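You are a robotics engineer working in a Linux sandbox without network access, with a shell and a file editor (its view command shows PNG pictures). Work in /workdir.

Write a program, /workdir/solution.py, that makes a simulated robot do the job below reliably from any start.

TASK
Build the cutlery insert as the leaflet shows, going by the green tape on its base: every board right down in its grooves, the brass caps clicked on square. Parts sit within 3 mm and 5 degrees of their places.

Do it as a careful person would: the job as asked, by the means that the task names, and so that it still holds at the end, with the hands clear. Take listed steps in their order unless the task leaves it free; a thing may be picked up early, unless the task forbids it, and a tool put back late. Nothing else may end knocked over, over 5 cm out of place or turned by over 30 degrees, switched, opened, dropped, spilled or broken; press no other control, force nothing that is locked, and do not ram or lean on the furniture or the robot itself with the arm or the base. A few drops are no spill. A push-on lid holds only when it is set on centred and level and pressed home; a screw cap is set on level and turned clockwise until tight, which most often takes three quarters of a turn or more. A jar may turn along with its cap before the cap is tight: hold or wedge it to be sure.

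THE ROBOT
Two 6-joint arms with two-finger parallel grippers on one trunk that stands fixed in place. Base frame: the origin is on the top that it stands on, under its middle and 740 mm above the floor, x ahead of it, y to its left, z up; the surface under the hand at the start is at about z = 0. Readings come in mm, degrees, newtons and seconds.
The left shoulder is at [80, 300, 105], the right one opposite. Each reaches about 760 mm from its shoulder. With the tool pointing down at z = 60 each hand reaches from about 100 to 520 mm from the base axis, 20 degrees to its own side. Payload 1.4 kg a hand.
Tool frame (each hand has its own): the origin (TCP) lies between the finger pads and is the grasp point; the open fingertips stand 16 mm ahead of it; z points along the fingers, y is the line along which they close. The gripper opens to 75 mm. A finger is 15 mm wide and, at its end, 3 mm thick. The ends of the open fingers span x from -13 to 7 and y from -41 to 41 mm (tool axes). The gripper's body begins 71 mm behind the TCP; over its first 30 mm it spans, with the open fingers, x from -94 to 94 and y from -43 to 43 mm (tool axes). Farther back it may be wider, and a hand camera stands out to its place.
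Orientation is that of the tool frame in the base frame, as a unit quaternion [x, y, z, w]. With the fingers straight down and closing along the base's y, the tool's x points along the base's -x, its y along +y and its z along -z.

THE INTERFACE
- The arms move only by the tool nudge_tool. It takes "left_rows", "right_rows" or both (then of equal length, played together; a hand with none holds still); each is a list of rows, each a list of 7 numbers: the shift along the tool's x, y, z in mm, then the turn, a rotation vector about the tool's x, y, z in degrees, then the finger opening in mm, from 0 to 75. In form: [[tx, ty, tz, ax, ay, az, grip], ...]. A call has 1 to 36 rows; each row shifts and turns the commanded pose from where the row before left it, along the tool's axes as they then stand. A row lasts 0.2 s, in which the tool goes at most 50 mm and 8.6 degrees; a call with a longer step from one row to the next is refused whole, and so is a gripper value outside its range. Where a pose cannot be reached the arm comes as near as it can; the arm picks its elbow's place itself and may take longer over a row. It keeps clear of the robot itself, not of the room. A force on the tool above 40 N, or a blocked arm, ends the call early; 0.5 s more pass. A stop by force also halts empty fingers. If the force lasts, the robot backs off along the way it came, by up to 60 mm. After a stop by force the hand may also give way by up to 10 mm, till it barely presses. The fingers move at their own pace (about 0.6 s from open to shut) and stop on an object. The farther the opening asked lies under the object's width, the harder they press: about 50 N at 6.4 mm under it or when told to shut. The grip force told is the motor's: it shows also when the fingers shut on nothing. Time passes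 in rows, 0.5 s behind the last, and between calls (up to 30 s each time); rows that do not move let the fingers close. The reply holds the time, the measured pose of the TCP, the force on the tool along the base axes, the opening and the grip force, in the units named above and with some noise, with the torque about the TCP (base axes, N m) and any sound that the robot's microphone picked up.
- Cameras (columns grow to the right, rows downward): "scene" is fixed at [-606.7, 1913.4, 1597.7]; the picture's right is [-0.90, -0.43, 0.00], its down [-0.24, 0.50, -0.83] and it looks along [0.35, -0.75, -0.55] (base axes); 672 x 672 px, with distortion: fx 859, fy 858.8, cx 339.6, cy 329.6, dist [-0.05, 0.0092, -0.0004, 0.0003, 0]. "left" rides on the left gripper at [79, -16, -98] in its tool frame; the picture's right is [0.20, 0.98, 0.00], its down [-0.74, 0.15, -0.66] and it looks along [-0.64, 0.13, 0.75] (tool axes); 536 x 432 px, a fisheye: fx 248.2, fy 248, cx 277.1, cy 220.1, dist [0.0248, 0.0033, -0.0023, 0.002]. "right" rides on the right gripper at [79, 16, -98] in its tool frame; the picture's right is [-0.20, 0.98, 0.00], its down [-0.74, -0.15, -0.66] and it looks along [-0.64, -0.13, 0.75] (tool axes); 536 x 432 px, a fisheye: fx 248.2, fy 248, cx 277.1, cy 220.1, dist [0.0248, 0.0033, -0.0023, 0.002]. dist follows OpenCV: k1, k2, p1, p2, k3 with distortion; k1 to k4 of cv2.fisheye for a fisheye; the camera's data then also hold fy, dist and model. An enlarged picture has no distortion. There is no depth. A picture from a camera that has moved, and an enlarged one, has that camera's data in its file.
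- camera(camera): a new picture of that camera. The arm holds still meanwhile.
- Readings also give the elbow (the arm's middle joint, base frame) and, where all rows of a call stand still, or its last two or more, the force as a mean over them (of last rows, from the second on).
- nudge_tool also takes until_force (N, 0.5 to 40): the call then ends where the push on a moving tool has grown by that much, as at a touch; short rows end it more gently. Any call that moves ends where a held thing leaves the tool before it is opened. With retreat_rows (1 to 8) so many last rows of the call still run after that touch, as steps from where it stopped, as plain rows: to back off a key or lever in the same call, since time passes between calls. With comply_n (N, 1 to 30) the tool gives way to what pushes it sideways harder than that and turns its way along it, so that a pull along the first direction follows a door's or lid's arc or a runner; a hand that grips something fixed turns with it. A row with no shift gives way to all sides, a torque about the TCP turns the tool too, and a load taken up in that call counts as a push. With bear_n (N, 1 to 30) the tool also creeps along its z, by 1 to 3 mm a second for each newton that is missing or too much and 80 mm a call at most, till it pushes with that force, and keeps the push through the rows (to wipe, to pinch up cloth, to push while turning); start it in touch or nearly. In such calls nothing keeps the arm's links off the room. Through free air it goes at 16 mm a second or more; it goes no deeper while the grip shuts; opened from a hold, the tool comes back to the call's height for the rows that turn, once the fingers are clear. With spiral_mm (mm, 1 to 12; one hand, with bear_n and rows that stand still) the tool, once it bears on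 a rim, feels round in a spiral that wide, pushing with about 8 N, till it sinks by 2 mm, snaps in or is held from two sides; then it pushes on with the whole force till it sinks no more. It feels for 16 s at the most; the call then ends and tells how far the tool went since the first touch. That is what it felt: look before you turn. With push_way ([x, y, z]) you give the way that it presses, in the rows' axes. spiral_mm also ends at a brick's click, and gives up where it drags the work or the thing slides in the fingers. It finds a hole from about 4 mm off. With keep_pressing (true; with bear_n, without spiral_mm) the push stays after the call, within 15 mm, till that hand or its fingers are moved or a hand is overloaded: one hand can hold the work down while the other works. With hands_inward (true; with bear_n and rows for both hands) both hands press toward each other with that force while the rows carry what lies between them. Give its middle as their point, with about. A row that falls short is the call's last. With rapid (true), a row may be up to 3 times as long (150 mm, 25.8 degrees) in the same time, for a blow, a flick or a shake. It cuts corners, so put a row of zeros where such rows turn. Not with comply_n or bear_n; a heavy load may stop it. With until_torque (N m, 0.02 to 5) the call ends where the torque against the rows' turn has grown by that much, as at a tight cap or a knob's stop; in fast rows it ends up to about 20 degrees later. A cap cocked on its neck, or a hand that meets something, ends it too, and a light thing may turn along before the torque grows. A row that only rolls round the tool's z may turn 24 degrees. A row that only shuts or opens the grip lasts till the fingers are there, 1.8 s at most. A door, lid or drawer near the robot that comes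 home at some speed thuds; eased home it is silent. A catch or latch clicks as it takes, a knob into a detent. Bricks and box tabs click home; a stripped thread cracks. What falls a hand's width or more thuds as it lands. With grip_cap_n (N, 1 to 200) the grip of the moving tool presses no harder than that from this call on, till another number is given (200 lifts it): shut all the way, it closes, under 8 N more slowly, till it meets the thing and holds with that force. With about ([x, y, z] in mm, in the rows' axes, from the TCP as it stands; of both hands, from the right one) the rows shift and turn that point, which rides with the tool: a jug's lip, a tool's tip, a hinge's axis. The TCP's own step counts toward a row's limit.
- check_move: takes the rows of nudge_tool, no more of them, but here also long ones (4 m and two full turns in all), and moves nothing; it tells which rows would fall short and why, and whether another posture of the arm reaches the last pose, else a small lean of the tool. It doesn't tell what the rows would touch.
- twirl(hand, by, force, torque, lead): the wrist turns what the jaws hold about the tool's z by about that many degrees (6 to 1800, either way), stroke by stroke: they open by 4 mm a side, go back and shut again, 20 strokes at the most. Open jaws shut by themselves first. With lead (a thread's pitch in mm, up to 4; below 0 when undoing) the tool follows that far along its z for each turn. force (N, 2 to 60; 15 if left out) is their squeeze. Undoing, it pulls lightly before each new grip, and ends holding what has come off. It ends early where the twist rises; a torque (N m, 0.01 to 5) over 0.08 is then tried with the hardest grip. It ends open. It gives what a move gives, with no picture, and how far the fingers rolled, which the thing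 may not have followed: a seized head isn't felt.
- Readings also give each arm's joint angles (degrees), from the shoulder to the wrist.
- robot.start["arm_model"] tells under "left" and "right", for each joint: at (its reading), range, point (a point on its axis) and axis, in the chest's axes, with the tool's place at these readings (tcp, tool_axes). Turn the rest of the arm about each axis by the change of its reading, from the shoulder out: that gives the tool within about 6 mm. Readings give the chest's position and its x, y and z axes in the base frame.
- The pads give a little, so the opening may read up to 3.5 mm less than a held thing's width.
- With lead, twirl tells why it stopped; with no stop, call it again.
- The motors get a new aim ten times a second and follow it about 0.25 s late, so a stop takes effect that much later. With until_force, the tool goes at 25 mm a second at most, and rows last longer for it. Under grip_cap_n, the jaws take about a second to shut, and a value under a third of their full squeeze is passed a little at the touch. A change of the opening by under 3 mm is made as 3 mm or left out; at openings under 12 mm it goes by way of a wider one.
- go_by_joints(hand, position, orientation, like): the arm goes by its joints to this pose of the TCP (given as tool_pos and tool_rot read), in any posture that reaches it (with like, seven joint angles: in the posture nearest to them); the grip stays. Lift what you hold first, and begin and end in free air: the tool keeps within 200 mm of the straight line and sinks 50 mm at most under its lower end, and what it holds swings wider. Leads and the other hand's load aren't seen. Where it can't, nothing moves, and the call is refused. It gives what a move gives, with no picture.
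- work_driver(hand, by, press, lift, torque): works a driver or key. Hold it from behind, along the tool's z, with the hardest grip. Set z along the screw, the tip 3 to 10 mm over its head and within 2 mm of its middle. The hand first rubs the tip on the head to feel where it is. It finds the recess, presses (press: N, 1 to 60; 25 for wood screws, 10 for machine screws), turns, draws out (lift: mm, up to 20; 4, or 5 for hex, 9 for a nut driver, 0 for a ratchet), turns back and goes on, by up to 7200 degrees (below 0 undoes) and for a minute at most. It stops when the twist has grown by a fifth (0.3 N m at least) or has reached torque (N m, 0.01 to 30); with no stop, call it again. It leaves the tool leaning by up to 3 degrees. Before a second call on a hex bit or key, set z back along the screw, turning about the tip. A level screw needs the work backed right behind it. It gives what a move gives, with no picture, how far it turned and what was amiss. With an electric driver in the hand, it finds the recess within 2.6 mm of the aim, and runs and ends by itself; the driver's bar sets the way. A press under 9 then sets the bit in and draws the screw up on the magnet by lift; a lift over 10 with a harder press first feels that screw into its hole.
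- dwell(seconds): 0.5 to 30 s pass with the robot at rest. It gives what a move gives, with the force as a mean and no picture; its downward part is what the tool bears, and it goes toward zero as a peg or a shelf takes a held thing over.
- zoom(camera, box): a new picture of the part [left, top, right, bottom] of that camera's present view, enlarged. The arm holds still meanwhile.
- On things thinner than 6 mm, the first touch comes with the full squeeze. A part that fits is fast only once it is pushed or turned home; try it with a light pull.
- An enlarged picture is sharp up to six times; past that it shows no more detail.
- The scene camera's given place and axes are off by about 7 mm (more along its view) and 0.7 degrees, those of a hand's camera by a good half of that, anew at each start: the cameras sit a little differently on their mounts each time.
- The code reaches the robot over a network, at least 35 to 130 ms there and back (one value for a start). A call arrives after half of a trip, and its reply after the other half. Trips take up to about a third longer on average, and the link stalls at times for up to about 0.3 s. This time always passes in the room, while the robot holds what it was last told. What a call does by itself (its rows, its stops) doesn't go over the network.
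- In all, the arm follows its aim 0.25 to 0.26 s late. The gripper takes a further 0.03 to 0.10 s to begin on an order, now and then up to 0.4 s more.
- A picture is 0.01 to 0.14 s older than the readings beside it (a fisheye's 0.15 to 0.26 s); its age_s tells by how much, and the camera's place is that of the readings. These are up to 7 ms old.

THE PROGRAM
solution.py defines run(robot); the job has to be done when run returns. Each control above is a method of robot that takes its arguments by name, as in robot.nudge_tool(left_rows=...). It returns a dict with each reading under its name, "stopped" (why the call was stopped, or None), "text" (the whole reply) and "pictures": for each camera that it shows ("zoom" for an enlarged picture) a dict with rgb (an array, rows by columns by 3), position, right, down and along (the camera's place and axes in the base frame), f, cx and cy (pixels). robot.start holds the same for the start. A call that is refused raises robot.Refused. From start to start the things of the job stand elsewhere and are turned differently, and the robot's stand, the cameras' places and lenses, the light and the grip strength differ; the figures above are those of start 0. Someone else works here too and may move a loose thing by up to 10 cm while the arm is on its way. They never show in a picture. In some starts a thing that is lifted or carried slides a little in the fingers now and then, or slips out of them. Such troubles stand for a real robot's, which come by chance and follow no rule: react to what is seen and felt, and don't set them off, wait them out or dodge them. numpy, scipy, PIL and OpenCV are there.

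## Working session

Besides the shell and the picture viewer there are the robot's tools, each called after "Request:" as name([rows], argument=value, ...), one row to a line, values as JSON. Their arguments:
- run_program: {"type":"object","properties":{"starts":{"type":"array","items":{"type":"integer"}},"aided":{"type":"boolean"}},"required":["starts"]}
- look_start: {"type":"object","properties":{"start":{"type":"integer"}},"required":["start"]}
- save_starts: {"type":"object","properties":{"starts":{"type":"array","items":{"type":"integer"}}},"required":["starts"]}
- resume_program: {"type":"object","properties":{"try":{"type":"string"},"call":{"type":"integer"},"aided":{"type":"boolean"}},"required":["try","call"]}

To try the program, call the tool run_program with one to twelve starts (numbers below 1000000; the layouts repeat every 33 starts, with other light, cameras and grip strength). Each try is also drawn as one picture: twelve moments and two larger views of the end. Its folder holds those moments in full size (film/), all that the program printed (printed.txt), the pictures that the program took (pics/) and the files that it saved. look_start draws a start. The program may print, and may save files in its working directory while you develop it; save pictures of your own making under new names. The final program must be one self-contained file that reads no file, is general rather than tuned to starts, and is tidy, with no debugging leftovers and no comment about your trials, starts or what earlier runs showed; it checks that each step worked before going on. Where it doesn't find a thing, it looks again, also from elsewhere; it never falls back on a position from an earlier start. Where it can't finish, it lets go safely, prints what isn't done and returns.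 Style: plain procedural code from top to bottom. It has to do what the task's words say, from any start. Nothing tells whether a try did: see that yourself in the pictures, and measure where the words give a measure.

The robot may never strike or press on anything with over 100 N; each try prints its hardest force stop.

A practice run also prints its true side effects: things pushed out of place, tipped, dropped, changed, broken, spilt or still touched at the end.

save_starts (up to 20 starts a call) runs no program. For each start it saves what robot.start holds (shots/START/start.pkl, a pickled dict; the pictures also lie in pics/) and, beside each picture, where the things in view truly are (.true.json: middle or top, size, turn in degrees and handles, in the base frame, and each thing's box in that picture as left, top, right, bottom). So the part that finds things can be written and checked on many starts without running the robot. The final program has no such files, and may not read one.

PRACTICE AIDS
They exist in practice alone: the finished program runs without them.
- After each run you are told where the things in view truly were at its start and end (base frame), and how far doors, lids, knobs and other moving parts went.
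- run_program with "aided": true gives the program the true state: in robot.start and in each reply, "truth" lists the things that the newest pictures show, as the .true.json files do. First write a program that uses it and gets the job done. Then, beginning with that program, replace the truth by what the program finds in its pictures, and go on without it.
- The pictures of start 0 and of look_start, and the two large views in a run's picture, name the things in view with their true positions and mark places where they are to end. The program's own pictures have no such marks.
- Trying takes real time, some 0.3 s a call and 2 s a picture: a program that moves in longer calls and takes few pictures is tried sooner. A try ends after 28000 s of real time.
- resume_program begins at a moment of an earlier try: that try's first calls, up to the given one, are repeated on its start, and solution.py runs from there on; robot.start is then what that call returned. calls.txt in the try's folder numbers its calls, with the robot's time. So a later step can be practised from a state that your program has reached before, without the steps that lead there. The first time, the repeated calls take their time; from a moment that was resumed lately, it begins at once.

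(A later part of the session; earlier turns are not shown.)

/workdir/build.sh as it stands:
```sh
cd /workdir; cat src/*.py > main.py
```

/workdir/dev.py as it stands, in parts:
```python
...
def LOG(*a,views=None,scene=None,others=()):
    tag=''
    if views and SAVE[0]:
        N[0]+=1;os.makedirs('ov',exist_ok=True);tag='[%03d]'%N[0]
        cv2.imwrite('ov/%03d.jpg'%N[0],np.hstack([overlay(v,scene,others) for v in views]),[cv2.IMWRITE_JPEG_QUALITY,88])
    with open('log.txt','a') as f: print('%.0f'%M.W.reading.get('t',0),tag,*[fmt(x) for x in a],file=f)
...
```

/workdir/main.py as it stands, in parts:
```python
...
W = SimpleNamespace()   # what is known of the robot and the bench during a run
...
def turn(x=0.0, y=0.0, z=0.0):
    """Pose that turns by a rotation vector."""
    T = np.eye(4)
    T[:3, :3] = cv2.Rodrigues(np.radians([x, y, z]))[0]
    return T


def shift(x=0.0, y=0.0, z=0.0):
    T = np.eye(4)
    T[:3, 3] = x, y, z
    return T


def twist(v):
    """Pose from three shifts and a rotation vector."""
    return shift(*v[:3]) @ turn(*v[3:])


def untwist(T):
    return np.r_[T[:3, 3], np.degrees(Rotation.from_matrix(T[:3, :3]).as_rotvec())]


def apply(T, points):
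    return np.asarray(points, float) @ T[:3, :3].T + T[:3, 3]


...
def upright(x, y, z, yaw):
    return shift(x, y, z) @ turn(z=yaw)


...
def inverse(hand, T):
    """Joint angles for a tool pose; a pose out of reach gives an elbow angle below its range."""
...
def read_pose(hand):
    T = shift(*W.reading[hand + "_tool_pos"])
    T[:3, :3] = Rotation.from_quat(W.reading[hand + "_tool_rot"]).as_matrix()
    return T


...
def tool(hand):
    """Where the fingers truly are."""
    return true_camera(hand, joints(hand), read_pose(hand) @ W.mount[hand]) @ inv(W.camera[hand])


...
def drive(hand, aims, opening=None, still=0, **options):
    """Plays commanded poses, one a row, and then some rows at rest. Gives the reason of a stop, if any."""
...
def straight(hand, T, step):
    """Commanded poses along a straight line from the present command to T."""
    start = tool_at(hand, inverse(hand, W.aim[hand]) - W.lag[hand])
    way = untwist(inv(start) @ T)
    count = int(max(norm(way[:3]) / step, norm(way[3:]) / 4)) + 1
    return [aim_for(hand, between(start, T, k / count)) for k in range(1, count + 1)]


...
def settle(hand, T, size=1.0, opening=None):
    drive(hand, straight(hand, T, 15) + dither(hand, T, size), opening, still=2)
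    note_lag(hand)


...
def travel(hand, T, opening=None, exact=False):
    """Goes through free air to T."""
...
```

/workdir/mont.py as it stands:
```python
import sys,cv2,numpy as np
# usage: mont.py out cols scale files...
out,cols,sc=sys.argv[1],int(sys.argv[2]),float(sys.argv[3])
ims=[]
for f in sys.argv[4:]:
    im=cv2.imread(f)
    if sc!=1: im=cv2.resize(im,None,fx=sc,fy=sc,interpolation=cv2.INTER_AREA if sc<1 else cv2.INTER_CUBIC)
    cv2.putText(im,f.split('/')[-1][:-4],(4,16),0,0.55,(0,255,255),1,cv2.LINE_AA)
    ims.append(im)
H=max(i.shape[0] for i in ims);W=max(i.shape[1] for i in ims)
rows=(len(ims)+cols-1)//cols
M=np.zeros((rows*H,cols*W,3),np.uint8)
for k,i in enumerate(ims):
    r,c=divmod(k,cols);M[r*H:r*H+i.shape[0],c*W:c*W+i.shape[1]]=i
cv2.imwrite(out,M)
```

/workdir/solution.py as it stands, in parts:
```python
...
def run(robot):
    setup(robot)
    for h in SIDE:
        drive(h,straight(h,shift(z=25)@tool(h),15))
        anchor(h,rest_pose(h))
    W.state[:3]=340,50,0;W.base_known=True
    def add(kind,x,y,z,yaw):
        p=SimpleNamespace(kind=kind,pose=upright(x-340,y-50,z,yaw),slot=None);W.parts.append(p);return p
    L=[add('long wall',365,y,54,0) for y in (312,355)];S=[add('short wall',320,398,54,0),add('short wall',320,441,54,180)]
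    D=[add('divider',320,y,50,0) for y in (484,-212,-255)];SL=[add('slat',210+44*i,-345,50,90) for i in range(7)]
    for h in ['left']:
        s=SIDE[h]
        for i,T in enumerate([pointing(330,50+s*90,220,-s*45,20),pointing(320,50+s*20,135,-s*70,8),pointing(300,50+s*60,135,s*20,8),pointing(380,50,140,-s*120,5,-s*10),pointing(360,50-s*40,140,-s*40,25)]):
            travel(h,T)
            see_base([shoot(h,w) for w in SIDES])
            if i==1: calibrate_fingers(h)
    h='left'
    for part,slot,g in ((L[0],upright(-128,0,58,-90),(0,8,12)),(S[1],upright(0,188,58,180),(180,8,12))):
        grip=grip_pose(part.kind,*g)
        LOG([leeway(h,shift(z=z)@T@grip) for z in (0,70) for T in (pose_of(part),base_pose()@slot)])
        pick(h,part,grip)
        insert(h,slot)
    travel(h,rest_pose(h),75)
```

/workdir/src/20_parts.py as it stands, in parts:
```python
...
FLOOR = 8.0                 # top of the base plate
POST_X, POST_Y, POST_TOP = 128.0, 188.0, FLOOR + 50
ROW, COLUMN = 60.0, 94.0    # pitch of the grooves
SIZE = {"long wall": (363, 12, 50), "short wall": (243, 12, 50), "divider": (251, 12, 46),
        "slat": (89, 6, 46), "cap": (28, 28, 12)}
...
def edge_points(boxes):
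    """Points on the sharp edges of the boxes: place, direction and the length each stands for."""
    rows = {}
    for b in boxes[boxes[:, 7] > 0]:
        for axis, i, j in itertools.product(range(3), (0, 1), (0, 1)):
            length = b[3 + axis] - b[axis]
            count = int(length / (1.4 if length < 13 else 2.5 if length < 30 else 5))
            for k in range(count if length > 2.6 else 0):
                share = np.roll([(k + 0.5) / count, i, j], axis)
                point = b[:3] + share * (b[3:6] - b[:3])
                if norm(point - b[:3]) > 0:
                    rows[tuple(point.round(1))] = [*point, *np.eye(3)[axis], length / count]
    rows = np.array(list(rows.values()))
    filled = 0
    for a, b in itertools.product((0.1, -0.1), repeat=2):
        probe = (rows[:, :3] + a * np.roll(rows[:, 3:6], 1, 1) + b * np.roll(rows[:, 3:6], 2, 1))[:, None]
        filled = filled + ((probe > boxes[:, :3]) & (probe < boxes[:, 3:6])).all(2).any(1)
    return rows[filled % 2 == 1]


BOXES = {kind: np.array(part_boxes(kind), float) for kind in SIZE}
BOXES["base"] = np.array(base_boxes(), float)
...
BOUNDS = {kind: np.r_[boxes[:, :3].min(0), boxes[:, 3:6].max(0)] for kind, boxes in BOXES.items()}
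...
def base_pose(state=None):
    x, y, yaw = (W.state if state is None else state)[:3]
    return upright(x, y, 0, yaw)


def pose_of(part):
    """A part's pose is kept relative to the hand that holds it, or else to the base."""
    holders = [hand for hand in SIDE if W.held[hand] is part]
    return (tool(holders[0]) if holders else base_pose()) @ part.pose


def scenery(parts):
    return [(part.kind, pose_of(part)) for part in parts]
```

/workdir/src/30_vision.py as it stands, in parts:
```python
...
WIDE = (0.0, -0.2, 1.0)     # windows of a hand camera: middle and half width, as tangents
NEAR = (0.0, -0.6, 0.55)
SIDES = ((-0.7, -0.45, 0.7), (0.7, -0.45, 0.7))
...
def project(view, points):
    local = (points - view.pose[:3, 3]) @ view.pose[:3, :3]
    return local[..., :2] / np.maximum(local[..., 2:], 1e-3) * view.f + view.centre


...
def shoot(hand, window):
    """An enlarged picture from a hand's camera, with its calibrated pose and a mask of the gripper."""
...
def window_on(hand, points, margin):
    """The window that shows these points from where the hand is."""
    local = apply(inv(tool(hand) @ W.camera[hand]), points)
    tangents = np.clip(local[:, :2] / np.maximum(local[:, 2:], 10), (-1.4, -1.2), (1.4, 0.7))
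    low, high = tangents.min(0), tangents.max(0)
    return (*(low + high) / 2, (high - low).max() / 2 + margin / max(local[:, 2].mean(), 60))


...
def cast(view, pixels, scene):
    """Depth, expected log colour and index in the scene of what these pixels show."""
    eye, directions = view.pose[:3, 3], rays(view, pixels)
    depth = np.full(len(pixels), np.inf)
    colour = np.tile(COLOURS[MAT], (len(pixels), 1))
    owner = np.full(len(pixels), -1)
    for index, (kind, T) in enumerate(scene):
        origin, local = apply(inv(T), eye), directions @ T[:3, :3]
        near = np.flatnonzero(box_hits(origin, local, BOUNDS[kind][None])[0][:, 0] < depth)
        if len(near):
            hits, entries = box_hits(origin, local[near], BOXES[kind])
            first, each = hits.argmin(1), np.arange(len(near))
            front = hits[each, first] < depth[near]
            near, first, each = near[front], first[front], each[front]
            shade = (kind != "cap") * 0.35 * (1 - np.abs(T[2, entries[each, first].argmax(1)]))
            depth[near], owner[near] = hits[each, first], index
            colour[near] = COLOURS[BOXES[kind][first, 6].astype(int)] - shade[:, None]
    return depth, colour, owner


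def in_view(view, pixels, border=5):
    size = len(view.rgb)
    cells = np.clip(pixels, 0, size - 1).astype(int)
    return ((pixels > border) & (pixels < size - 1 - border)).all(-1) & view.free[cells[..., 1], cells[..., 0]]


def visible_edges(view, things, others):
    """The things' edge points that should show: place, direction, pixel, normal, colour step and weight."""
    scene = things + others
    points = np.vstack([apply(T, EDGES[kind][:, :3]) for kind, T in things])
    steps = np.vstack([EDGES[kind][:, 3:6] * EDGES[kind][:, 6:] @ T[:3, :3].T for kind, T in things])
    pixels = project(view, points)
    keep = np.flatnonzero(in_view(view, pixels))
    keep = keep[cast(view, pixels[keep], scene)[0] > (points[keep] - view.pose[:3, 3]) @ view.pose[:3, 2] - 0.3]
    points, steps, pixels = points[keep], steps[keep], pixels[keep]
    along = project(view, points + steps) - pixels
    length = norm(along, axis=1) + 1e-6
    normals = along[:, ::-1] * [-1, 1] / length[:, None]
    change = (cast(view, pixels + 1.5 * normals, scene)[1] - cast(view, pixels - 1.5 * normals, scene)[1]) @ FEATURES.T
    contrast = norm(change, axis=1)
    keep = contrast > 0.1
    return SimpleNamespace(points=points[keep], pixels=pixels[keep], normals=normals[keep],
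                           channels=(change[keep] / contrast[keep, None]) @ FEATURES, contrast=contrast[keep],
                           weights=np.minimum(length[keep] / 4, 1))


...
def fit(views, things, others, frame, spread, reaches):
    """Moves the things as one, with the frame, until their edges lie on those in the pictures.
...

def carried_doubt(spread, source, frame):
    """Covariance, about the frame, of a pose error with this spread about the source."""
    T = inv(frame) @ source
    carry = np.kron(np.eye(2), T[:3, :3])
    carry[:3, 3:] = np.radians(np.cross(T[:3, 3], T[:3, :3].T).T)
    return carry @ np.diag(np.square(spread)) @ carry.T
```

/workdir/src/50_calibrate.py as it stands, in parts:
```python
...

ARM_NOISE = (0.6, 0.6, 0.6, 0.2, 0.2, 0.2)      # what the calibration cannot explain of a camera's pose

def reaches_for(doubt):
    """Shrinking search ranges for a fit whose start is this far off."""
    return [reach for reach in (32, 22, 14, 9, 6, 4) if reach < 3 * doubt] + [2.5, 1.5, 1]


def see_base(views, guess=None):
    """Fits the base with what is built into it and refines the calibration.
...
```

```bash
cd /workdir/runs/010_start2 && cat log.txt | cut -c1-200 && python3 ../../mont.py /tmp/m.png 1 0.7 ov/008.jpg ov/009.jpg ov/011.jpg ov/012.jpg ov/013.jpg
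```

```text
13 [001] base left share 0.92 n 657 sd [0.07 0.09 0.21 0.09 0.12 0.03] [  5.05 -15.35   2.18  -1.92  -1.58  -1.31]
16 [002] base left share 0.95 n 574 sd [0.1  0.08 0.16 0.05 0.09 0.03] [-0.03 -1.67  0.1  -0.44 -0.19 -0.06]
20  fingers left [ 0.74 -0.57 -5.87] 0.42
25 [003] base left share 0.92 n 547 sd [0.06 0.21 0.13 0.08 0.07 0.03] [-0.81  1.34  0.02 -0.11  0.47  0.3 ]
33 [004] base left share 0.98 n 395 sd [0.13 0.11 0.18 0.08 0.12 0.05] [ 1.92 -0.92  0.89 -0.1  -0.17 -0.07]
38 [005] base left share 0.92 n 508 sd [0.14 0.23 0.1  0.05 0.08 0.03] [ 0.9  -0.98  0.84 -0.15 -0.09  0.2 ]
38  [np.float64(37.780474215004276), np.float64(36.926144119657124), np.float64(22.13956168919455), np.float64(21.130155772025432)]
44 [006] part long wall share 0.92 n 296 sd [0.19 0.09 0.45 0.14 0.29 0.06] [-4.39  3.42  0.65 -0.27  0.34 -0.22]
48 [007] part long wall share 0.39 n 121 sd [0.27 0.16 1.1  0.32 0.59 0.1 ] [ 1.26  1.72  1.04  0.7  -0.11  0.78]
50  down [-1.07 -0.03 -3.38  0.3  -0.21  0.3 ] F [-0.3  0.5 -0.7] 32.30 0.10 None 
51  shut [ 0.01  0.19 -2.17 -0.04 -0.1   0.45] F [0.8 0.4 1. ] 11.50 51.60 None 
54  up [ 1.79 -0.65  4.47 -0.06  0.47  0.34] F [ 0.5 -0.6 -1.8] 11.50 52.00 None 
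54 [008] held long wall share 0.96 n 113 sd [2.63 0.23 1.31 0.16 1.09 0.18] [ 0.01 -0.43 -3.44  0.42 -0.67 -0.51]
63 [009] held long wall share 0.91 n 187 sd [0.85 0.16 0.66 0.12 0.42 0.09] [ 0.01  0.88 -0.57 -0.06 -0.05  0.06]
63 [010] base left share 0.99 n 453 sd [0.07 0.15 0.26 0.08 0.11 0.04] [-0.44 -2.36  0.38 -0.39  0.17  0.06]
63  off [-1.65  0.46 69.8   0.05  0.42 -0.06]
66  hover [-0.14 -0.13 -0.32 -0.04  0.1   0.22] F [ 0.3 -0.3 -0.9] 11.50 52.20 None 
66 [011] held long wall share 0.92 n 192 sd [0.63 0.15 0.65 0.11 0.42 0.09] [ 0.06  0.12 -0.7  -0.09  0.    0.09]
66 [012] base left share 0.99 n 434 sd [0.07 0.17 0.25 0.08 0.1  0.05] [-0.5  -1.64  0.25 -0.32  0.15  0.01]
66  off [ 0.11  0.06 59.65  0.02  0.13 -0.08]
70  hover [ 0.48  0.03  0.61 -0.02 -0.04  0.01] F [ 0.1  1.  -2.1] 11.50 52.20 None 
71  in 46 [ 1.73 -0.59 -3.26  0.05  0.37 -0.07] F [ 0.6 -0.5  0.2] 11.50 51.70 None 
73  in 38 [ 1.11 -0.73 -4.55 -0.02  0.12  0.01] F [ 1.  -1.7  1. ] 11.50 51.80 None 
74  in 25 [ 0.62 -0.9  -5.87 -0.02  0.12  0.01] F [-0.2 -0.5  0.5] 11.50 52.20 None 
76  in 8 [ -1.23  -1.07 -15.78  -0.1   -0.13   0.01] F [ 0.  -1.5 10.6] 11.50 51.90 None 
78  in -2 [ -2.34  -1.52 -24.96  -0.65  -1.35   0.12] F [-0.3 -0.4 14.4] 11.50 52.00 None 
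78 [013] held long wall share 0.58 n 120 sd [0.57 0.23 0.92 0.19 0.48 0.13] [-0.16  0.4   0.64 -0.42  0.2  -0.5 ]
78 [014] base left share 0.98 n 367 sd [0.08 0.14 0.23 0.08 0.1  0.06] [-1.07 -0.86 -0.85 -0.2   0.3   0.02]
78  off [-0.86 -0.65 24.11  0.45 -1.2  -0.55]
81  open [ -1.2   -1.86 -24.49  -0.63  -1.07   0.08] F [-0.5  0.4  1.2] 31.70 0.00 None 
83 [015] part long wall share 0.16 n 52 sd [1.77 0.31 2.07 0.48 0.56 0.2 ] [ 0.45 -0.46  0.62 -0.55 -0.25  0.48]
83  [np.float64(37.75180910375718), np.float64(37.51593529450311), np.float64(21.98806250743992), np.float64(21.68324012410166)]
93 [016] part short wall share 0.68 n 242 sd [0.6  0.16 1.08 0.18 0.52 0.09] [-2.21 -4.09  2.35  0.22  0.01 -0.17]
97 [017] part short wall share 0.42 n 145 sd [0.58 0.15 1.16 0.29 0.52 0.1 ] [ 0.73 -2.63  0.2  -0.29 -0.09  0.66]
99  down [-1.32  0.72 -0.74  0.15 -0.5   0.05] F [ 0.6 -0.2  0.7] 31.70 0.00 None 
101  shut [-1.38  0.72 -0.27  0.15 -0.39  0.17] F [-0.3  0.1  0.5] 11.40 52.20 None 
103  up [ 0.11 -0.88  4.93  0.48  0.2   0.15] F [ 0.5 -0.1 -1.6] 11.40 52.30 None 
103 [018] held short wall share 0.70 n 115 sd [0.85 0.23 1.11 0.17 0.89 0.18] [-2.63  0.43  0.22  0.03 -0.07 -0.53]
109 [019] held short wall share 0.70 n 179 sd [0.56 0.15 0.58 0.12 0.38 0.1 ] [-0.61  0.13 -0.16  0.09  0.12  0.09]
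109 [020] base left share 0.91 n 561 sd [0.08 0.07 0.15 0.04 0.08 0.03] [-2.22  2.84 -2.66  0.62  0.3  -0.04]
109  off [-1.62  2.35 69.68  0.71  0.34 -0.06]
112  hover [-0.32 -0.61 -1.09  0.12 -0.   -0.22] F [-0.9 -0.4 -1. ] 11.40 52.00 None 
112 [021] held short wall share 0.71 n 179 sd [0.53 0.15 0.57 0.12 0.38 0.1 ] [-0.61 -0.35  0.17 -0.06  0.01 -0.12]
112 [022] base left share 0.91 n 554 sd [0.07 0.07 0.15 0.04 0.08 0.03] [-1.03  2.82 -2.05  0.51  0.24  0.04]
112  off [-0.42  0.34 61.13  0.09  0.   -0.  ]
116  hover [-0.04 -0.29 -0.43 -0.14 -0.01 -0.11] F [ 0.   0.3 -1.1] 11.40 51.70 None 
117  in 46 [-1.45 -0.18 -4.33 -0.01 -0.34 -0.  ] F [0.8 0.  1.8] 11.40 51.80 None 
118  in 38 [-2.58 -0.37 -5.61  0.11 -0.68 -0.02] F [2.2 0.7 2. ] 11.40 51.70 None 
120  in 25 [-4.18 -0.76 -6.24  0.14 -1.26  0.2 ] F [ 2.5 -0.1  2.6] 11.50 52.00 None 
122  in 8 [ -5.09   0.2  -12.8    0.12  -1.26  -0.02] F [ 1.3 -0.7  8.6] 11.50 52.30 None 
124  in -2 [ -6.32   0.08 -21.77   0.25  -1.94   0.07] F [-0.4  0.5 14.5] 11.50 51.60 None 
124 [023] held short wall share 0.34 n 85 sd [0.57 0.25 0.84 0.23 0.47 0.17] [-0.65 -0.19  0.51 -0.01 -0.14 -0.78]
124 [024] base left share 0.96 n 379 sd [0.1  0.07 0.16 0.06 0.08 0.04] [-1.68  1.3  -3.29  0.43  0.35 -0.06]
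124  off [-4.01 -1.21 22.31  0.19  1.94 -0.79]
127  open [ -6.29  -0.17 -20.92   0.31  -2.08   0.04] F [ 0.2 -0.5  0.7] 32.50 0.20 None 
129 [025] part short wall share 0.25 n 84 sd [0.81 0.18 1.59 0.36 0.53 0.14] [ 0.35 -1.19  0.22 -0.72 -0.09 -0.74]
```

View /tmp/m.png

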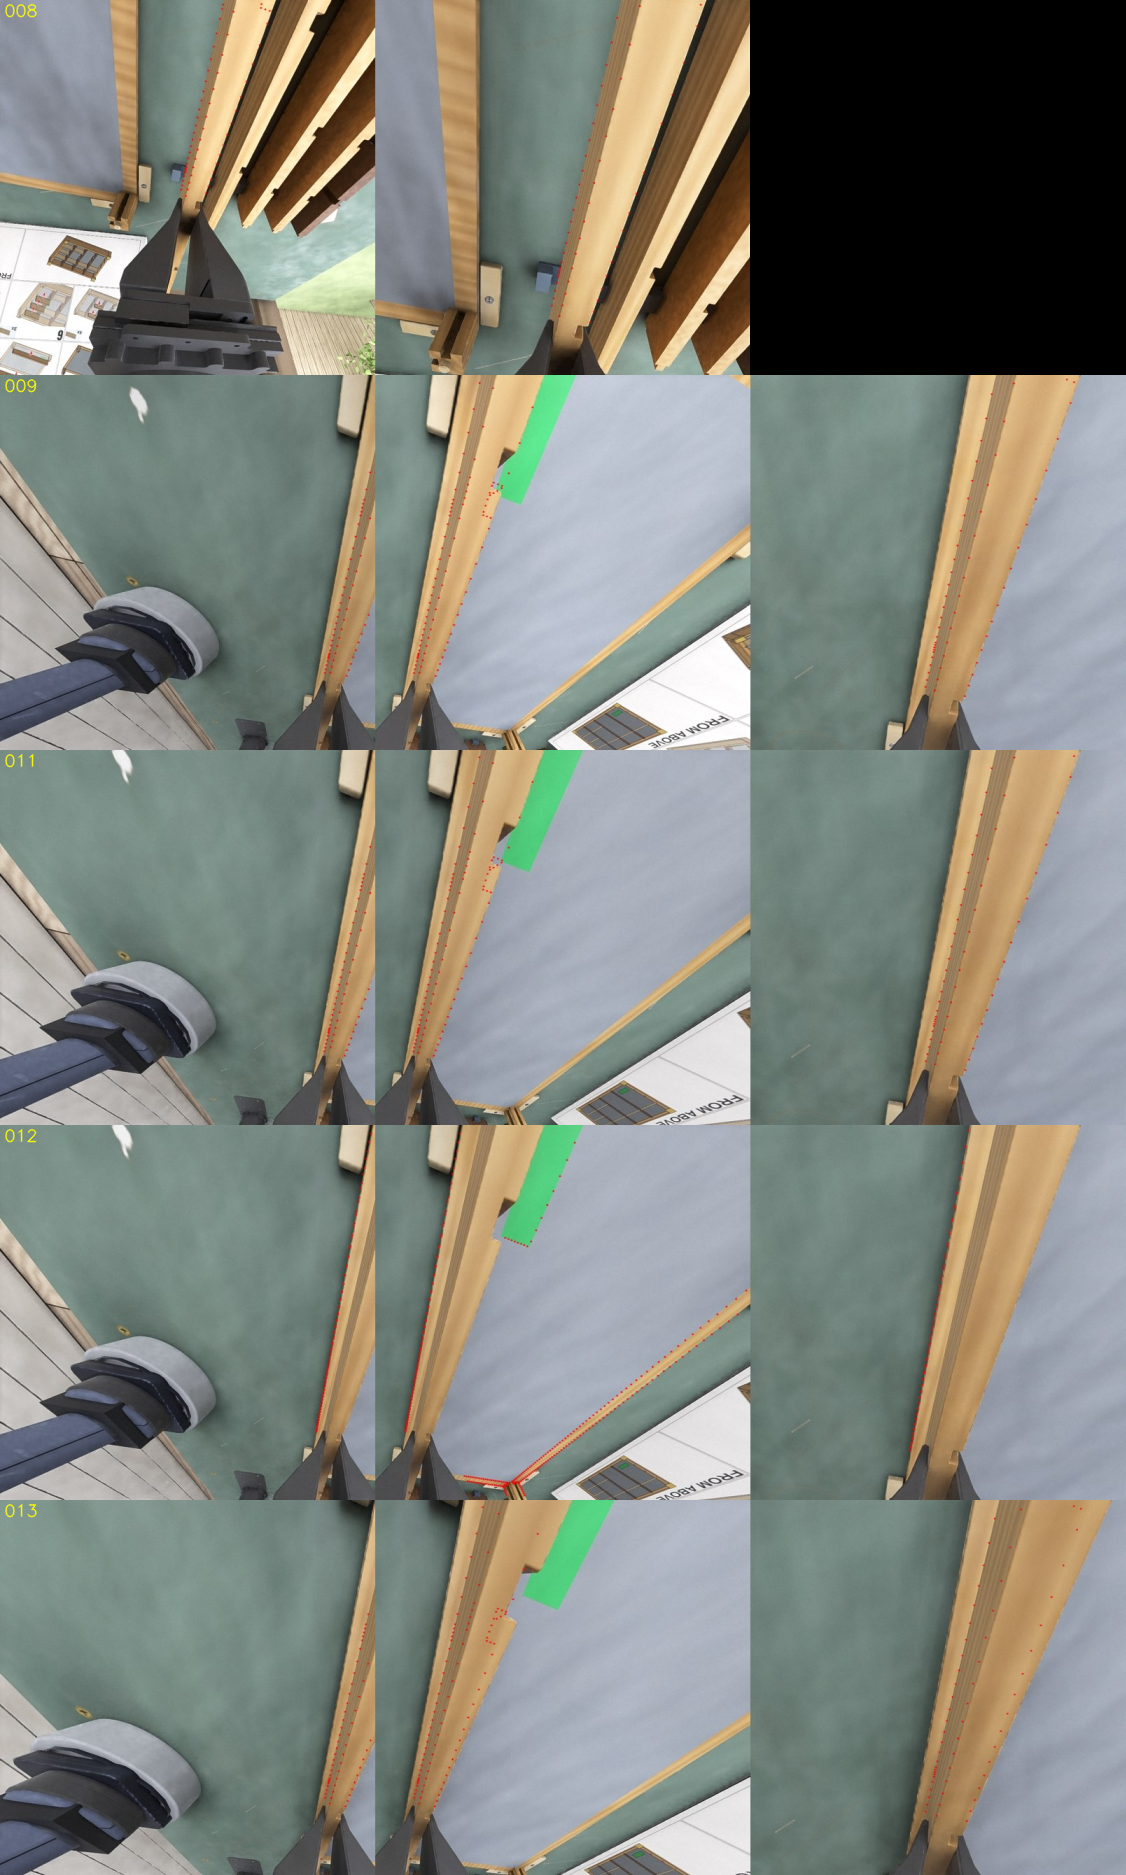

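```bash
cd /workdir
python3 - <<'E'
p='/workdir/src/20_parts.py';s=open(p).read()
s=s.replace("count = int(length / (1.4 if length < 13 else 2.5 if length < 30 else 5))","count = int(length / (0.9 if length < 7 else 1.4 if length < 13 else 2.5 if length < 51 else 5))")
s=s.replace('''BOXES = {kind''','''def in_groove(kind, points):
    """Which of these points on a part's surface lie in the shade of a groove."""
    x, y, z = np.abs(points).T
    if kind == "base":
        x, y = x - POST_X, y - POST_Y
        return (z > FLOOR + 1) & (z < POST_TOP - 0.1) & (np.maximum(x, y) < 3.6) & (np.maximum(x, y) > -3.6) & (np.minimum(x, y) > -11.9)
    if kind in ("slat", "cap"):
        return np.zeros(len(points), bool)
    pitch = COLUMN if kind == "long wall" else ROW
    return (np.minimum(x, np.abs(x - pitch)) < 3.6) & (y < 5.9) & (z > 0.1)


BOXES = {kind''',1)
open(p,'w').write(s)
p='/workdir/src/30_vision.py';s=open(p).read()
s=s.replace('''            depth[near], owner[near] = hits[each, first], index
''','''            depth[near], owner[near] = hits[each, first], index
            shade += 0.5 * in_groove(kind, origin + depth[near, None] * local[near])
''')
s=s.replace('''    return SimpleNamespace(points=points[keep], pixels=pixels[keep], normals=normals[keep],
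''','''    return SimpleNamespace(points=points[keep], steps=steps[keep], pixels=pixels[keep], normals=normals[keep],
''')
s=s.replace('''def carried_doubt(''','''def edge_evidence(view, edges, pixels, blur):
    """From 0 to 1: how well the picture shows each edge at these pixels (trials by edge points by 2)."""
    image = cv2.GaussianBlur(view.rgb.astype(np.float32), (0, 0), blur) + 8
    ahead, behind = (cv2.remap(image, (pixels + step * edges.normals).astype(np.float32), None, cv2.INTER_LINEAR,
                               borderMode=cv2.BORDER_REPLICATE) for step in (blur, -blur))
    change = np.einsum("knc,nc->kn", np.log(ahead / behind), edges.channels)
    return np.clip(change / (0.05 + 0.25 * edges.contrast), -0.5, 1) * in_view(view, pixels)


def slide(views, kind, T, others, reach):
    """Slides a board along itself to where its grooves and ends are seen. Gives the pose and how well they show."""
    shifts = np.arange(-reach, reach + 0.1, 0.4)
    score, total = np.zeros(len(shifts)), 1e-6
    for view in views:
        edges = visible_edges(view, [(kind, T)], others)
        across = np.abs(edges.steps @ T[:3, 0]) < 0.1
        if across.any():
            moved = project(view, edges.points + shifts[:, None, None] * T[:3, 0])
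            speed = np.abs(((project(view, edges.points + T[:3, 0]) - edges.pixels) * edges.normals).sum(1))
            weights = across * edges.weights * np.minimum(speed, 2) ** 2
            score += edge_evidence(view, edges, moved, 1.5) @ weights
            total += weights.sum()
    best = np.argmax(ndimage.gaussian_filter1d(score, 1) / total - 0.1 * np.abs(shifts) / reach)
    return T @ shift(shifts[best]), score[best] / max(total, 8)


def carried_doubt(''')
open(p,'w').write(s)
p='/workdir/src/50_calibrate.py';s=open(p).read()
s=s.replace("ARM_NOISE = (0.6, 0.6, 0.6, 0.2, 0.2, 0.2) ","ARM_NOISE = (1.0, 1.0, 1.0, 0.3, 0.3, 0.3) ")
open(p,'w').write(s)
E
cat > src/60_handle.py <<'E'


# ---------------------------------------------------------------- handling parts

def grip_pose(kind, yaw, pitch, along):
    """The tool in a part's frame when it holds the part."""
    depth = 9.0 if kind == "cap" else 22.0
    return upright(0, 0, -depth, yaw) @ shift(along) @ turn(y=180 - pitch) @ shift(z=-16)


def open_width(kind):
    return SIZE[kind][1] + 20


def surroundings(part):
    return [("base", base_pose())] + scenery(other for other in W.parts if other is not part)


def fit_part(part, views, T, doubt):
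    """Fits a part that is near T; for a board, first across and then along it."""
    others = surroundings(part)
    found = fit(views, [(part.kind, T)], others, T, doubt, reaches_for(np.sqrt(doubt[1, 1])))
    along = 1.0
    if part.kind != "cap":
        T, along = slide(views, part.kind, found.pose, others, 2 + 3 * np.sqrt(doubt[0, 0]))
        found = fit(views, [(part.kind, T)], others, T, doubt, (2, 1.5, 1))
    found.along = along
    return found


def see_part(part, views, spread):
    """Fits a part that stands on the bench or in the base."""
    T = pose_of(part)
    found = fit_part(part, views, T, np.diag(np.square(spread, dtype=float)) + carried_doubt(ARM_NOISE, views[0].pose, T))
    LOG("part", part.kind, found, found.along, untwist(inv(T) @ found.pose), views=views, scene=[(part.kind, found.pose)], others=surroundings(part))
    return found


def held_window(hand):
    part = W.held[hand]
    low, high = BOUNDS[part.kind].reshape(2, 3)
    ends = np.clip(apply(inv(part.pose), [(-10, 0, 0), (100, 0, 0)])[:, 0], low[0], high[0])
    return window_on(hand, apply(pose_of(part), list(itertools.product(ends, [0], (0, low[2])))), 12)


def see_held(hand, views, spread):
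    part = W.held[hand]
    T = pose_of(part)
    found = fit_part(part, views, T, np.diag(np.square(spread, dtype=float)))
    LOG("held", part.kind, found, found.along, untwist(inv(T) @ found.pose), views=views, scene=[(part.kind, found.pose)], others=surroundings(part))
    part.pose = inv(tool(hand)) @ found.pose
    return found


def status(hand, text, T):
    LOG(text, untwist(inv(T) @ tool(hand)), "F", np.array(W.reading[hand + "_contact_force"]), W.reading[hand + "_opening"], W.reading["stopped"], "lag", inverse(hand, W.aim[hand]) - inverse(hand, read_pose(hand)) - W.lag[hand], W.reading["text"].split("sound")[1][:80] if "sound" in W.reading["text"] else "")


def pick(hand, part, grip):
    kind = part.kind
    travel(hand, shift(z=70) @ pose_of(part) @ grip, open_width(kind), exact=True)
    found = see_part(part, [shoot(hand, WIDE), shoot(hand, NEAR)], (6, 6, 1, 0.5, 0.5, 2))
    part.pose = inv(base_pose()) @ found.pose
    settle(hand, shift(z=32) @ found.pose @ grip, 0.6)
    found = see_part(part, [shoot(hand, WIDE), shoot(hand, NEAR)], (2, 2, 1, 0.5, 0.5, 1))
    T = found.pose @ grip
    drive(hand, straight(hand, shift(z=-2) @ T, 8), still=2)
    status(hand, "down", T)
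    drive(hand, [], 0, still=4)
    status(hand, "shut", T)
    away = untwist(inv(found.pose) @ tool(hand) @ inv(grip)) * [1, 0, 1, 0, 1, 0]
    part.pose, part.slot, W.held[hand] = inv(twist(away) @ grip), None, part
    drive(hand, straight(hand, shift(z=70) @ T, 10), still=2)
    status(hand, "up", shift(z=70) @ T)
    see_held(hand, [shoot(hand, held_window(hand))], (2, 1, 1.5, 1, 1.5, 1))


def insert(hand, slot):
    part = W.held[hand]
    height = SIZE[part.kind][2]
    travel(hand, shift(z=height + 22) @ base_pose() @ slot @ inv(part.pose), exact=True)
    for above in (height + 10, height + 3):
        views = [shoot(hand, window) for window in (*SIDES, held_window(hand))]
        see_held(hand, views[2:], (1, 0.5, 1, 0.3, 0.5, 0.3))
        base = see_base(views[:2])
        T = base @ slot @ inv(part.pose)
        LOG("off", untwist(inv(base @ slot) @ pose_of(part)))
        settle(hand, shift(z=above) @ T, 0.6)
        status(hand, "hover", shift(z=above) @ T)
    for above in (height - 4, height - 12, height - 25, 8, -5):
        drive(hand, straight(hand, shift(z=above) @ T, 4), still=2)
        status(hand, "in %d" % above, shift(z=above) @ T)
        if above in (height - 12, -5):
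            see_held(hand, [shoot(hand, held_window(hand))], (1, 0.5, 2, 0.3, 3, 0.3))
            LOG("off", untwist(inv(base @ slot) @ pose_of(part)))
    drive(hand, [], open_width(part.kind), still=4)
    status(hand, "open", T)
    part.pose, part.slot, W.held[hand] = slot, True, None
    drive(hand, straight(hand, shift(z=70) @ T, 12), still=2)
    see_part(part, [shoot(hand, WIDE), shoot(hand, NEAR)], (1, 1, 2, 0.5, 0.5, 0.5))
E
sed -i 's/(0,8,12)/(0,8,-28)/; s/(180,8,12)/(180,8,14)/; s/        LOG(\[leeway.*//' solution.py
sh build.sh && python3 -c "import main"
```

```text
(no output)
```

Request:
run_program(starts=[2], aided=true)

```text
start 2: the program ran to its end; ended at 136 s after 88 calls; force stops 0; side effects: none; picture: runs/011_start2/film.png
truly, at the start (base frame, mm): long oak wall middle [365.0, 312.0, 29.0], turned 0.0 degrees; short oak wall middle [320.0, 398.0, 29.0], turned 0.0 degrees; long oak wall middle [365.0, 355.0, 29.0], turned 0.0 degrees; short oak wall middle [320.0, 441.0, 29.0], turned 0.0 degrees; walnut divider middle [320.0, 484.0, 27.0], turned 0.0 degrees; walnut divider middle [320.0, -212.0, 27.0], turned 0.0 degrees; walnut divider middle [320.0, -255.0, 27.0], turned 0.0 degrees; beech slat middle [210.0, -345.0, 27.0], turned -90.0 degrees; beech slat middle [254.0, -345.0, 27.0], turned -90.0 degrees; beech slat middle [298.0, -345.0, 27.0], turned -90.0 degrees; beech slat middle [342.0, -345.0, 27.0], turned -90.0 degrees; beech slat middle [386.0, -345.0, 27.0], turned -90.0 degrees; beech slat middle [430.0, -345.0, 27.0], turned -90.0 degrees; beech slat middle [474.0, -345.0, 27.0], turned -90.0 degrees; brass corner cap middle [618.0, 404.0, 6.0], turned -142.0 degrees; brass corner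 cap middle [431.0, 535.0, 6.0], turned -57.0 degrees
truly, at the end (base frame, mm): long oak wall middle [212.0, 50.0, 33.0], turned -90.0 degrees; short oak wall middle [320.0, 398.0, 29.0], turned 0.0 degrees; long oak wall middle [365.0, 355.0, 29.0], turned 0.0 degrees; short oak wall middle [326.0, 239.0, 62.0], turned 0.0 degrees; walnut divider middle [320.0, 484.0, 27.0], turned 0.0 degrees; walnut divider middle [320.0, -212.0, 27.0], turned 0.0 degrees; walnut divider middle [320.0, -255.0, 27.0], turned 0.0 degrees; beech slat middle [210.0, -345.0, 27.0], turned -90.0 degrees; beech slat middle [254.0, -345.0, 27.0], turned -90.0 degrees; beech slat middle [298.0, -345.0, 27.0], turned -90.0 degrees; beech slat middle [342.0, -345.0, 27.0], turned -90.0 degrees; beech slat middle [386.0, -345.0, 27.0], turned -90.0 degrees; beech slat middle [430.0, -345.0, 27.0], turned -90.0 degrees; beech slat middle [474.0, -345.0, 27.0], turned -90.0 degrees; brass corner cap middle [618.0, 404.0, 6.0], turned -142.0 degrees; brass corner cap middle [431.0, 535.0, 6.0], turned -57.0 degrees
```

```bash
cd /workdir/runs/011_start2 && tail -n +7 log.txt | cut -c1-180 && python3 ../../mont.py /tmp/m.png 2 0.75 ov/016.jpg ov/017.jpg ov/018.jpg ov/019.jpg ov/021.jpg ov/022.jpg ov/024.jpg ov/026.jpg
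```

```text
45 [006] part long wall share 0.92 n 327 sd [0.22 0.12 0.74 0.15 0.33 0.06] 0.76 [-4.4   2.91  1.07 -0.27  0.69 -0.11]
48 [007] part long wall share 0.94 n 296 sd [0.23 0.1  0.49 0.13 0.32 0.06] 0.72 [-0.15  0.25 -0.53  0.07  0.25  0.18]
51  down [-0.12 -0.   -0.7   0.18 -0.3   0.2 ] F [-0.3  0.3 -0.7] 32.30 None lag [ 0.09  0.45  0.18 -0.34  0.2   0.28] 
53  shut [ 0.98  0.61  0.55  0.06 -0.19  0.09] F [ 0.8 -0.7  1.5] 11.50 None lag [ 0.15  0.44 -0.15 -0.12  0.09  0.25] 
55  up [ 3.28  0.04  4.25  0.04  0.74 -0.01] F [ 0.6 -0.7 -1.8] 11.50 None lag [ 0.04 -0.12 -0.97  0.36 -0.    0.04] 
55 [008] held long wall share 0.99 n 80 sd [0.31 0.27 1.21 0.17 0.69 0.15] 0.51 [ 1.15 -0.53 -1.09  0.24 -1.24 -0.12]
64 [009] held long wall share 0.96 n 80 sd [0.26 0.23 0.7  0.15 0.37 0.12] 0.83 [ 0.1   0.63 -0.53  0.07 -0.39 -0.05]
64 [010] base left share 0.91 n 480 sd [0.11 0.1  0.29 0.08 0.12 0.04] [-1.05 -1.94  0.55 -0.43  0.24  0.01]
64  off [-3.71  0.79 69.1  -0.08  0.39 -0.06]
67  hover [-1.05  0.16  0.52 -0.19 -0.02  0.06] F [ 0.2 -0.3 -0.4] 11.50 None lag [0. 0. 0. 0. 0. 0.] 
67 [011] held long wall share 0.99 n 83 sd [0.26 0.22 0.67 0.14 0.36 0.12] 0.83 [ 0.22 -0.03  0.14 -0.12  0.03 -0.01]
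67 [012] base left share 0.95 n 448 sd [0.11 0.11 0.29 0.08 0.11 0.05] [-1.56 -2.53  0.66 -0.31  0.13 -0.21]
67  off [ 0.77  0.84 59.64  0.03 -0.    0.16]
70  hover [ 0.42 -0.44 -0.1   0.01  0.07 -0.32] F [-0.6 -0.6 -0.9] 11.50 None lag [0. 0. 0. 0. 0. 0.] 
72  in 46 [-0.11 -0.26 -2.12  0.04 -0.09 -0.  ] F [-0.2  0.6 -1. ] 11.50 None lag [ 0.02  0.14  0.35 -0.44  0.08  0.01] 
73  in 38 [-0.91  0.32 -2.1  -0.19 -0.33  0.17] F [ 1.4 -1.2 -1.2] 11.50 None lag [-0.02  0.27  0.25 -0.13  0.    0.12] 
73 [013] held long wall share 0.96 n 81 sd [0.27 0.23 0.88 0.15 0.53 0.13] 0.81 [ 0.1   0.1  -0.26  0.   -0.05 -0.  ]
73  off [ 0.9   0.26 40.12  0.21 -0.37 -0.15]
75  in 25 [-0.99  0.49 -2.4  -0.2  -0.33  0.01] F [ 0.6 -0.8 -1.8] 11.50 None lag [ 0.01  0.27  0.32 -0.2  -0.   -0.  ] 
77  in 8 [-1.26  0.45 -2.77 -0.2  -0.34  0.09] F [ 0.2  0.  -0.9] 11.50 None lag [-0.02  0.3   0.39 -0.3   0.    0.05] 
79  in -5 [-1.67  0.62 -4.8  -0.36 -0.49  0.02] F [-0.6  0.   0.2] 11.50 None lag [-0.03  0.61  0.57 -0.57 -0.07 -0.05] 
79 [014] held long wall share 0.66 n 52 sd [0.29 0.28 1.39 0.29 0.77 0.15] 0.82 [-0.66  0.02  0.31 -0.04  0.16 -0.02]
79  off [ 0.47  0.76  0.28  0.33 -0.38 -0.  ]
81  open [-0.43  1.3   0.38 -0.33 -0.49  0.26] F [ 0.6 -0.2 -0.2] 31.70 None lag [ 0.13  0.64  0.47 -0.52 -0.02  0.35] 
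83 [015] part long wall share 0.77 n 219 sd [0.23 0.11 0.62 0.49 0.4  0.07] 0.77 [ 1.32  0.02 -0.24 -0.49 -0.74 -0.13]
93 [016] part short wall share 0.63 n 255 sd [0.65 0.14 1.   0.19 0.5  0.08] -0.03 [-6.94 -4.    3.19  0.43 -0.12 -0.06]
96 [017] part short wall share 0.58 n 230 sd [0.51 0.12 0.76 0.19 0.46 0.08] -0.02 [ 1.41  0.09 -0.55  0.   -0.38  0.14]
99  down [-0.98  0.65 -0.84 -0.04 -0.5   0.05] F [-0.2  0.7  1.2] 31.70 None lag [ 0.13  0.37  0.27 -0.19  0.21  0.14] 
101  shut [-0.56  0.76  0.66 -0.05 -0.14 -0.06] F [-0.5  0.2  0.8] 11.50 None lag [ 0.09  0.02  0.32 -0.19  0.03  0.01] 
103  up [-0.49  0.22  4.94  0.28  0.2  -0.2 ] F [-0.3 -1.  -0.7] 11.50 None lag [ 0.05 -0.54 -0.46  0.7   0.17 -0.13] 
103 [018] held short wall share 0.52 n 64 sd [0.79 0.21 0.97 0.18 0.75 0.16] 0.10 [-1.32  0.32 -0.81  0.09  1.15 -0.52]
109 [019] held short wall share 0.53 n 64 sd [0.58 0.18 0.68 0.15 0.41 0.12] 0.08 [-0.5   0.11 -0.28  0.05  0.14  0.06]
109 [020] base left share 0.93 n 586 sd [0.06 0.09 0.18 0.05 0.08 0.02] [-2.51  3.04 -2.95  0.48  0.19  0.03]
109  off [-3.32  2.76 70.52  0.51  0.18 -0.07]
112  hover [ 0.19  0.92 -0.33  0.29  0.18 -0.08] F [ 0.5 -0.6 -0.8] 11.50 None lag [0. 0. 0. 0. 0. 0.] 
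112 [021] held short wall share 0.54 n 66 sd [0.57 0.18 0.67 0.16 0.41 0.12] 0.11 [-0.6   0.11 -0.09 -0.09  0.07 -0.01]
112 [022] base left share 0.91 n 595 sd [0.05 0.07 0.17 0.05 0.08 0.02] [-1.12  2.37 -2.33  0.37  0.15  0.05]
112  off [-0.1  -1.07 60.21  0.18 -0.13  0.01]
116  hover [ 0.66 -0.49 -1.66  0.05 -0.11 -0.02] F [-0.1  0.3 -1.5] 11.50 None lag [0. 0. 0. 0. 0. 0.] 
117  in 46 [-0.8  -0.1  -3.95  0.18 -0.34 -0.04] F [ 2.  -0.1  2.1] 11.50 None lag [ 0.05  0.34  0.56 -0.53  0.11  0.02] 
118  in 38 [-2.08 -0.3  -4.65  0.18 -0.68 -0.04] F [1.  0.3 1.8] 11.50 None lag [ 0.02  0.44  0.66 -0.4   0.04  0.  ] 
118 [023] held short wall share 0.52 n 67 sd [0.69 0.19 0.92 0.16 0.82 0.15] 0.11 [-0.67  0.16  2.02  0.02 -4.72 -0.12]
118  off [-2.01  0.22 44.78  0.2  -4.04 -0.11]
120  in 25 [-3.52 -0.71 -5.23  0.2  -1.03  0.07] F [ 1.3 -0.2  2.9] 11.50 None lag [-0.05  0.53  0.75 -0.23 -0.02  0.06] 
122  in 8 [ -4.95  -0.28 -12.5    0.2   -1.14   0.07] F [ 1.9 -1.  10.5] 11.50 None lag [ 0.03  0.94  2.01 -1.79 -0.03  0.14] 
124  in -5 [ -6.57  -0.02 -24.21   0.45  -2.29   0.04] F [ 0.  -0.9 15.2] 11.50 None lag [ 0.08  2.69  2.84 -3.19 -0.01  0.19] 
124 [024] held short wall share 0.32 n 42 sd [0.74 0.25 1.11 0.22 1.16 0.18] 0.10 [-0.87 -0.52  2.68 -0.02 -2.05 -0.41]
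124  off [-5.02 -0.4  24.1   0.42 -4.48 -0.64]
127  open [ -4.98  -0.21 -20.97   0.33  -2.17   0.05] F [ 0.  -0.3  0. ] 32.50 None lag [-0.05  2.88  3.   -3.68 -0.13  0.07] 
129 [025] part short wall share 0.30 n 89 sd [0.66 0.16 1.82 0.45 0.54 0.13] 0.20 [ 2.63 -0.98 -2.42 -1.07 -0.63 -1.1 ][ WARN:0@0.050] global loadsave.cpp:275 findDecoder imread_('ov/026.jpg'): can't open/read file: check file path/integrity
Traceback (most recent call last):
  File "/workdir/runs/011_start2/../../mont.py", line 7, in <module>
    if sc!=1: im=cv2.resize(im,None,fx=sc,fy=sc,interpolation=cv2.INTER_AREA if sc<1 else cv2.INTER_CUBIC)
                 ~~~~~~~~~~^^^^^^^^^^^^^^^^^^^^^^^^^^^^^^^^^^^^^^^^^^^^^^^^^^^^^^^^^^^^^^^^^^^^^^^^^^^^^^^
cv2.error: OpenCV(4.12.0) /io/opencv/modules/imgproc/src/resize.cpp:4208: error: (-215:Assertion failed) !ssize.empty() in function 'resize'
```

View /tmp/m.png

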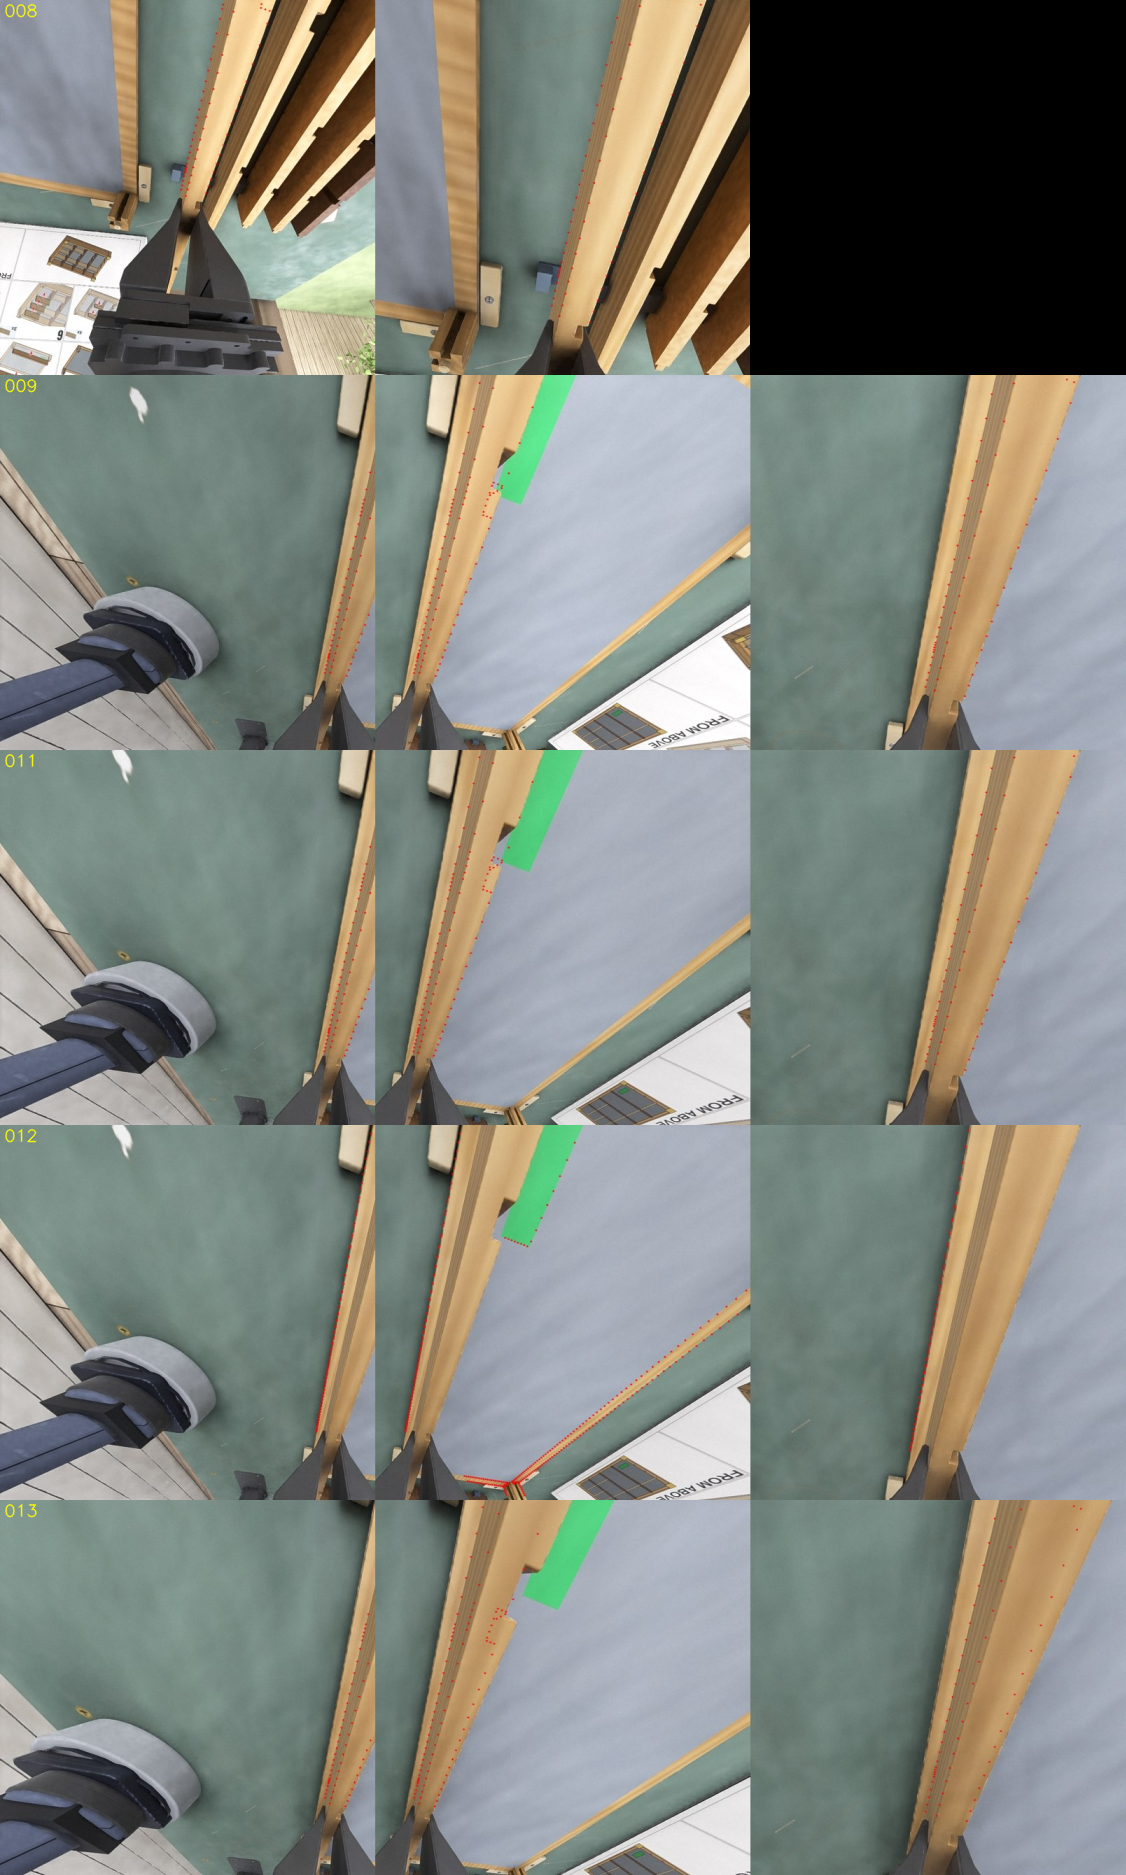

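```bash
cd /workdir/runs/011_start2 && python3 -c "
import cv2,numpy as np
cv2.imwrite('/tmp/m.png',np.vstack([np.hstack([cv2.imread('ov/016.jpg'),cv2.imread('ov/019.jpg')]),np.hstack([cv2.imread('ov/020.jpg'),cv2.imread('ov/011.jpg')])]))"
```

```text
(no output)
```

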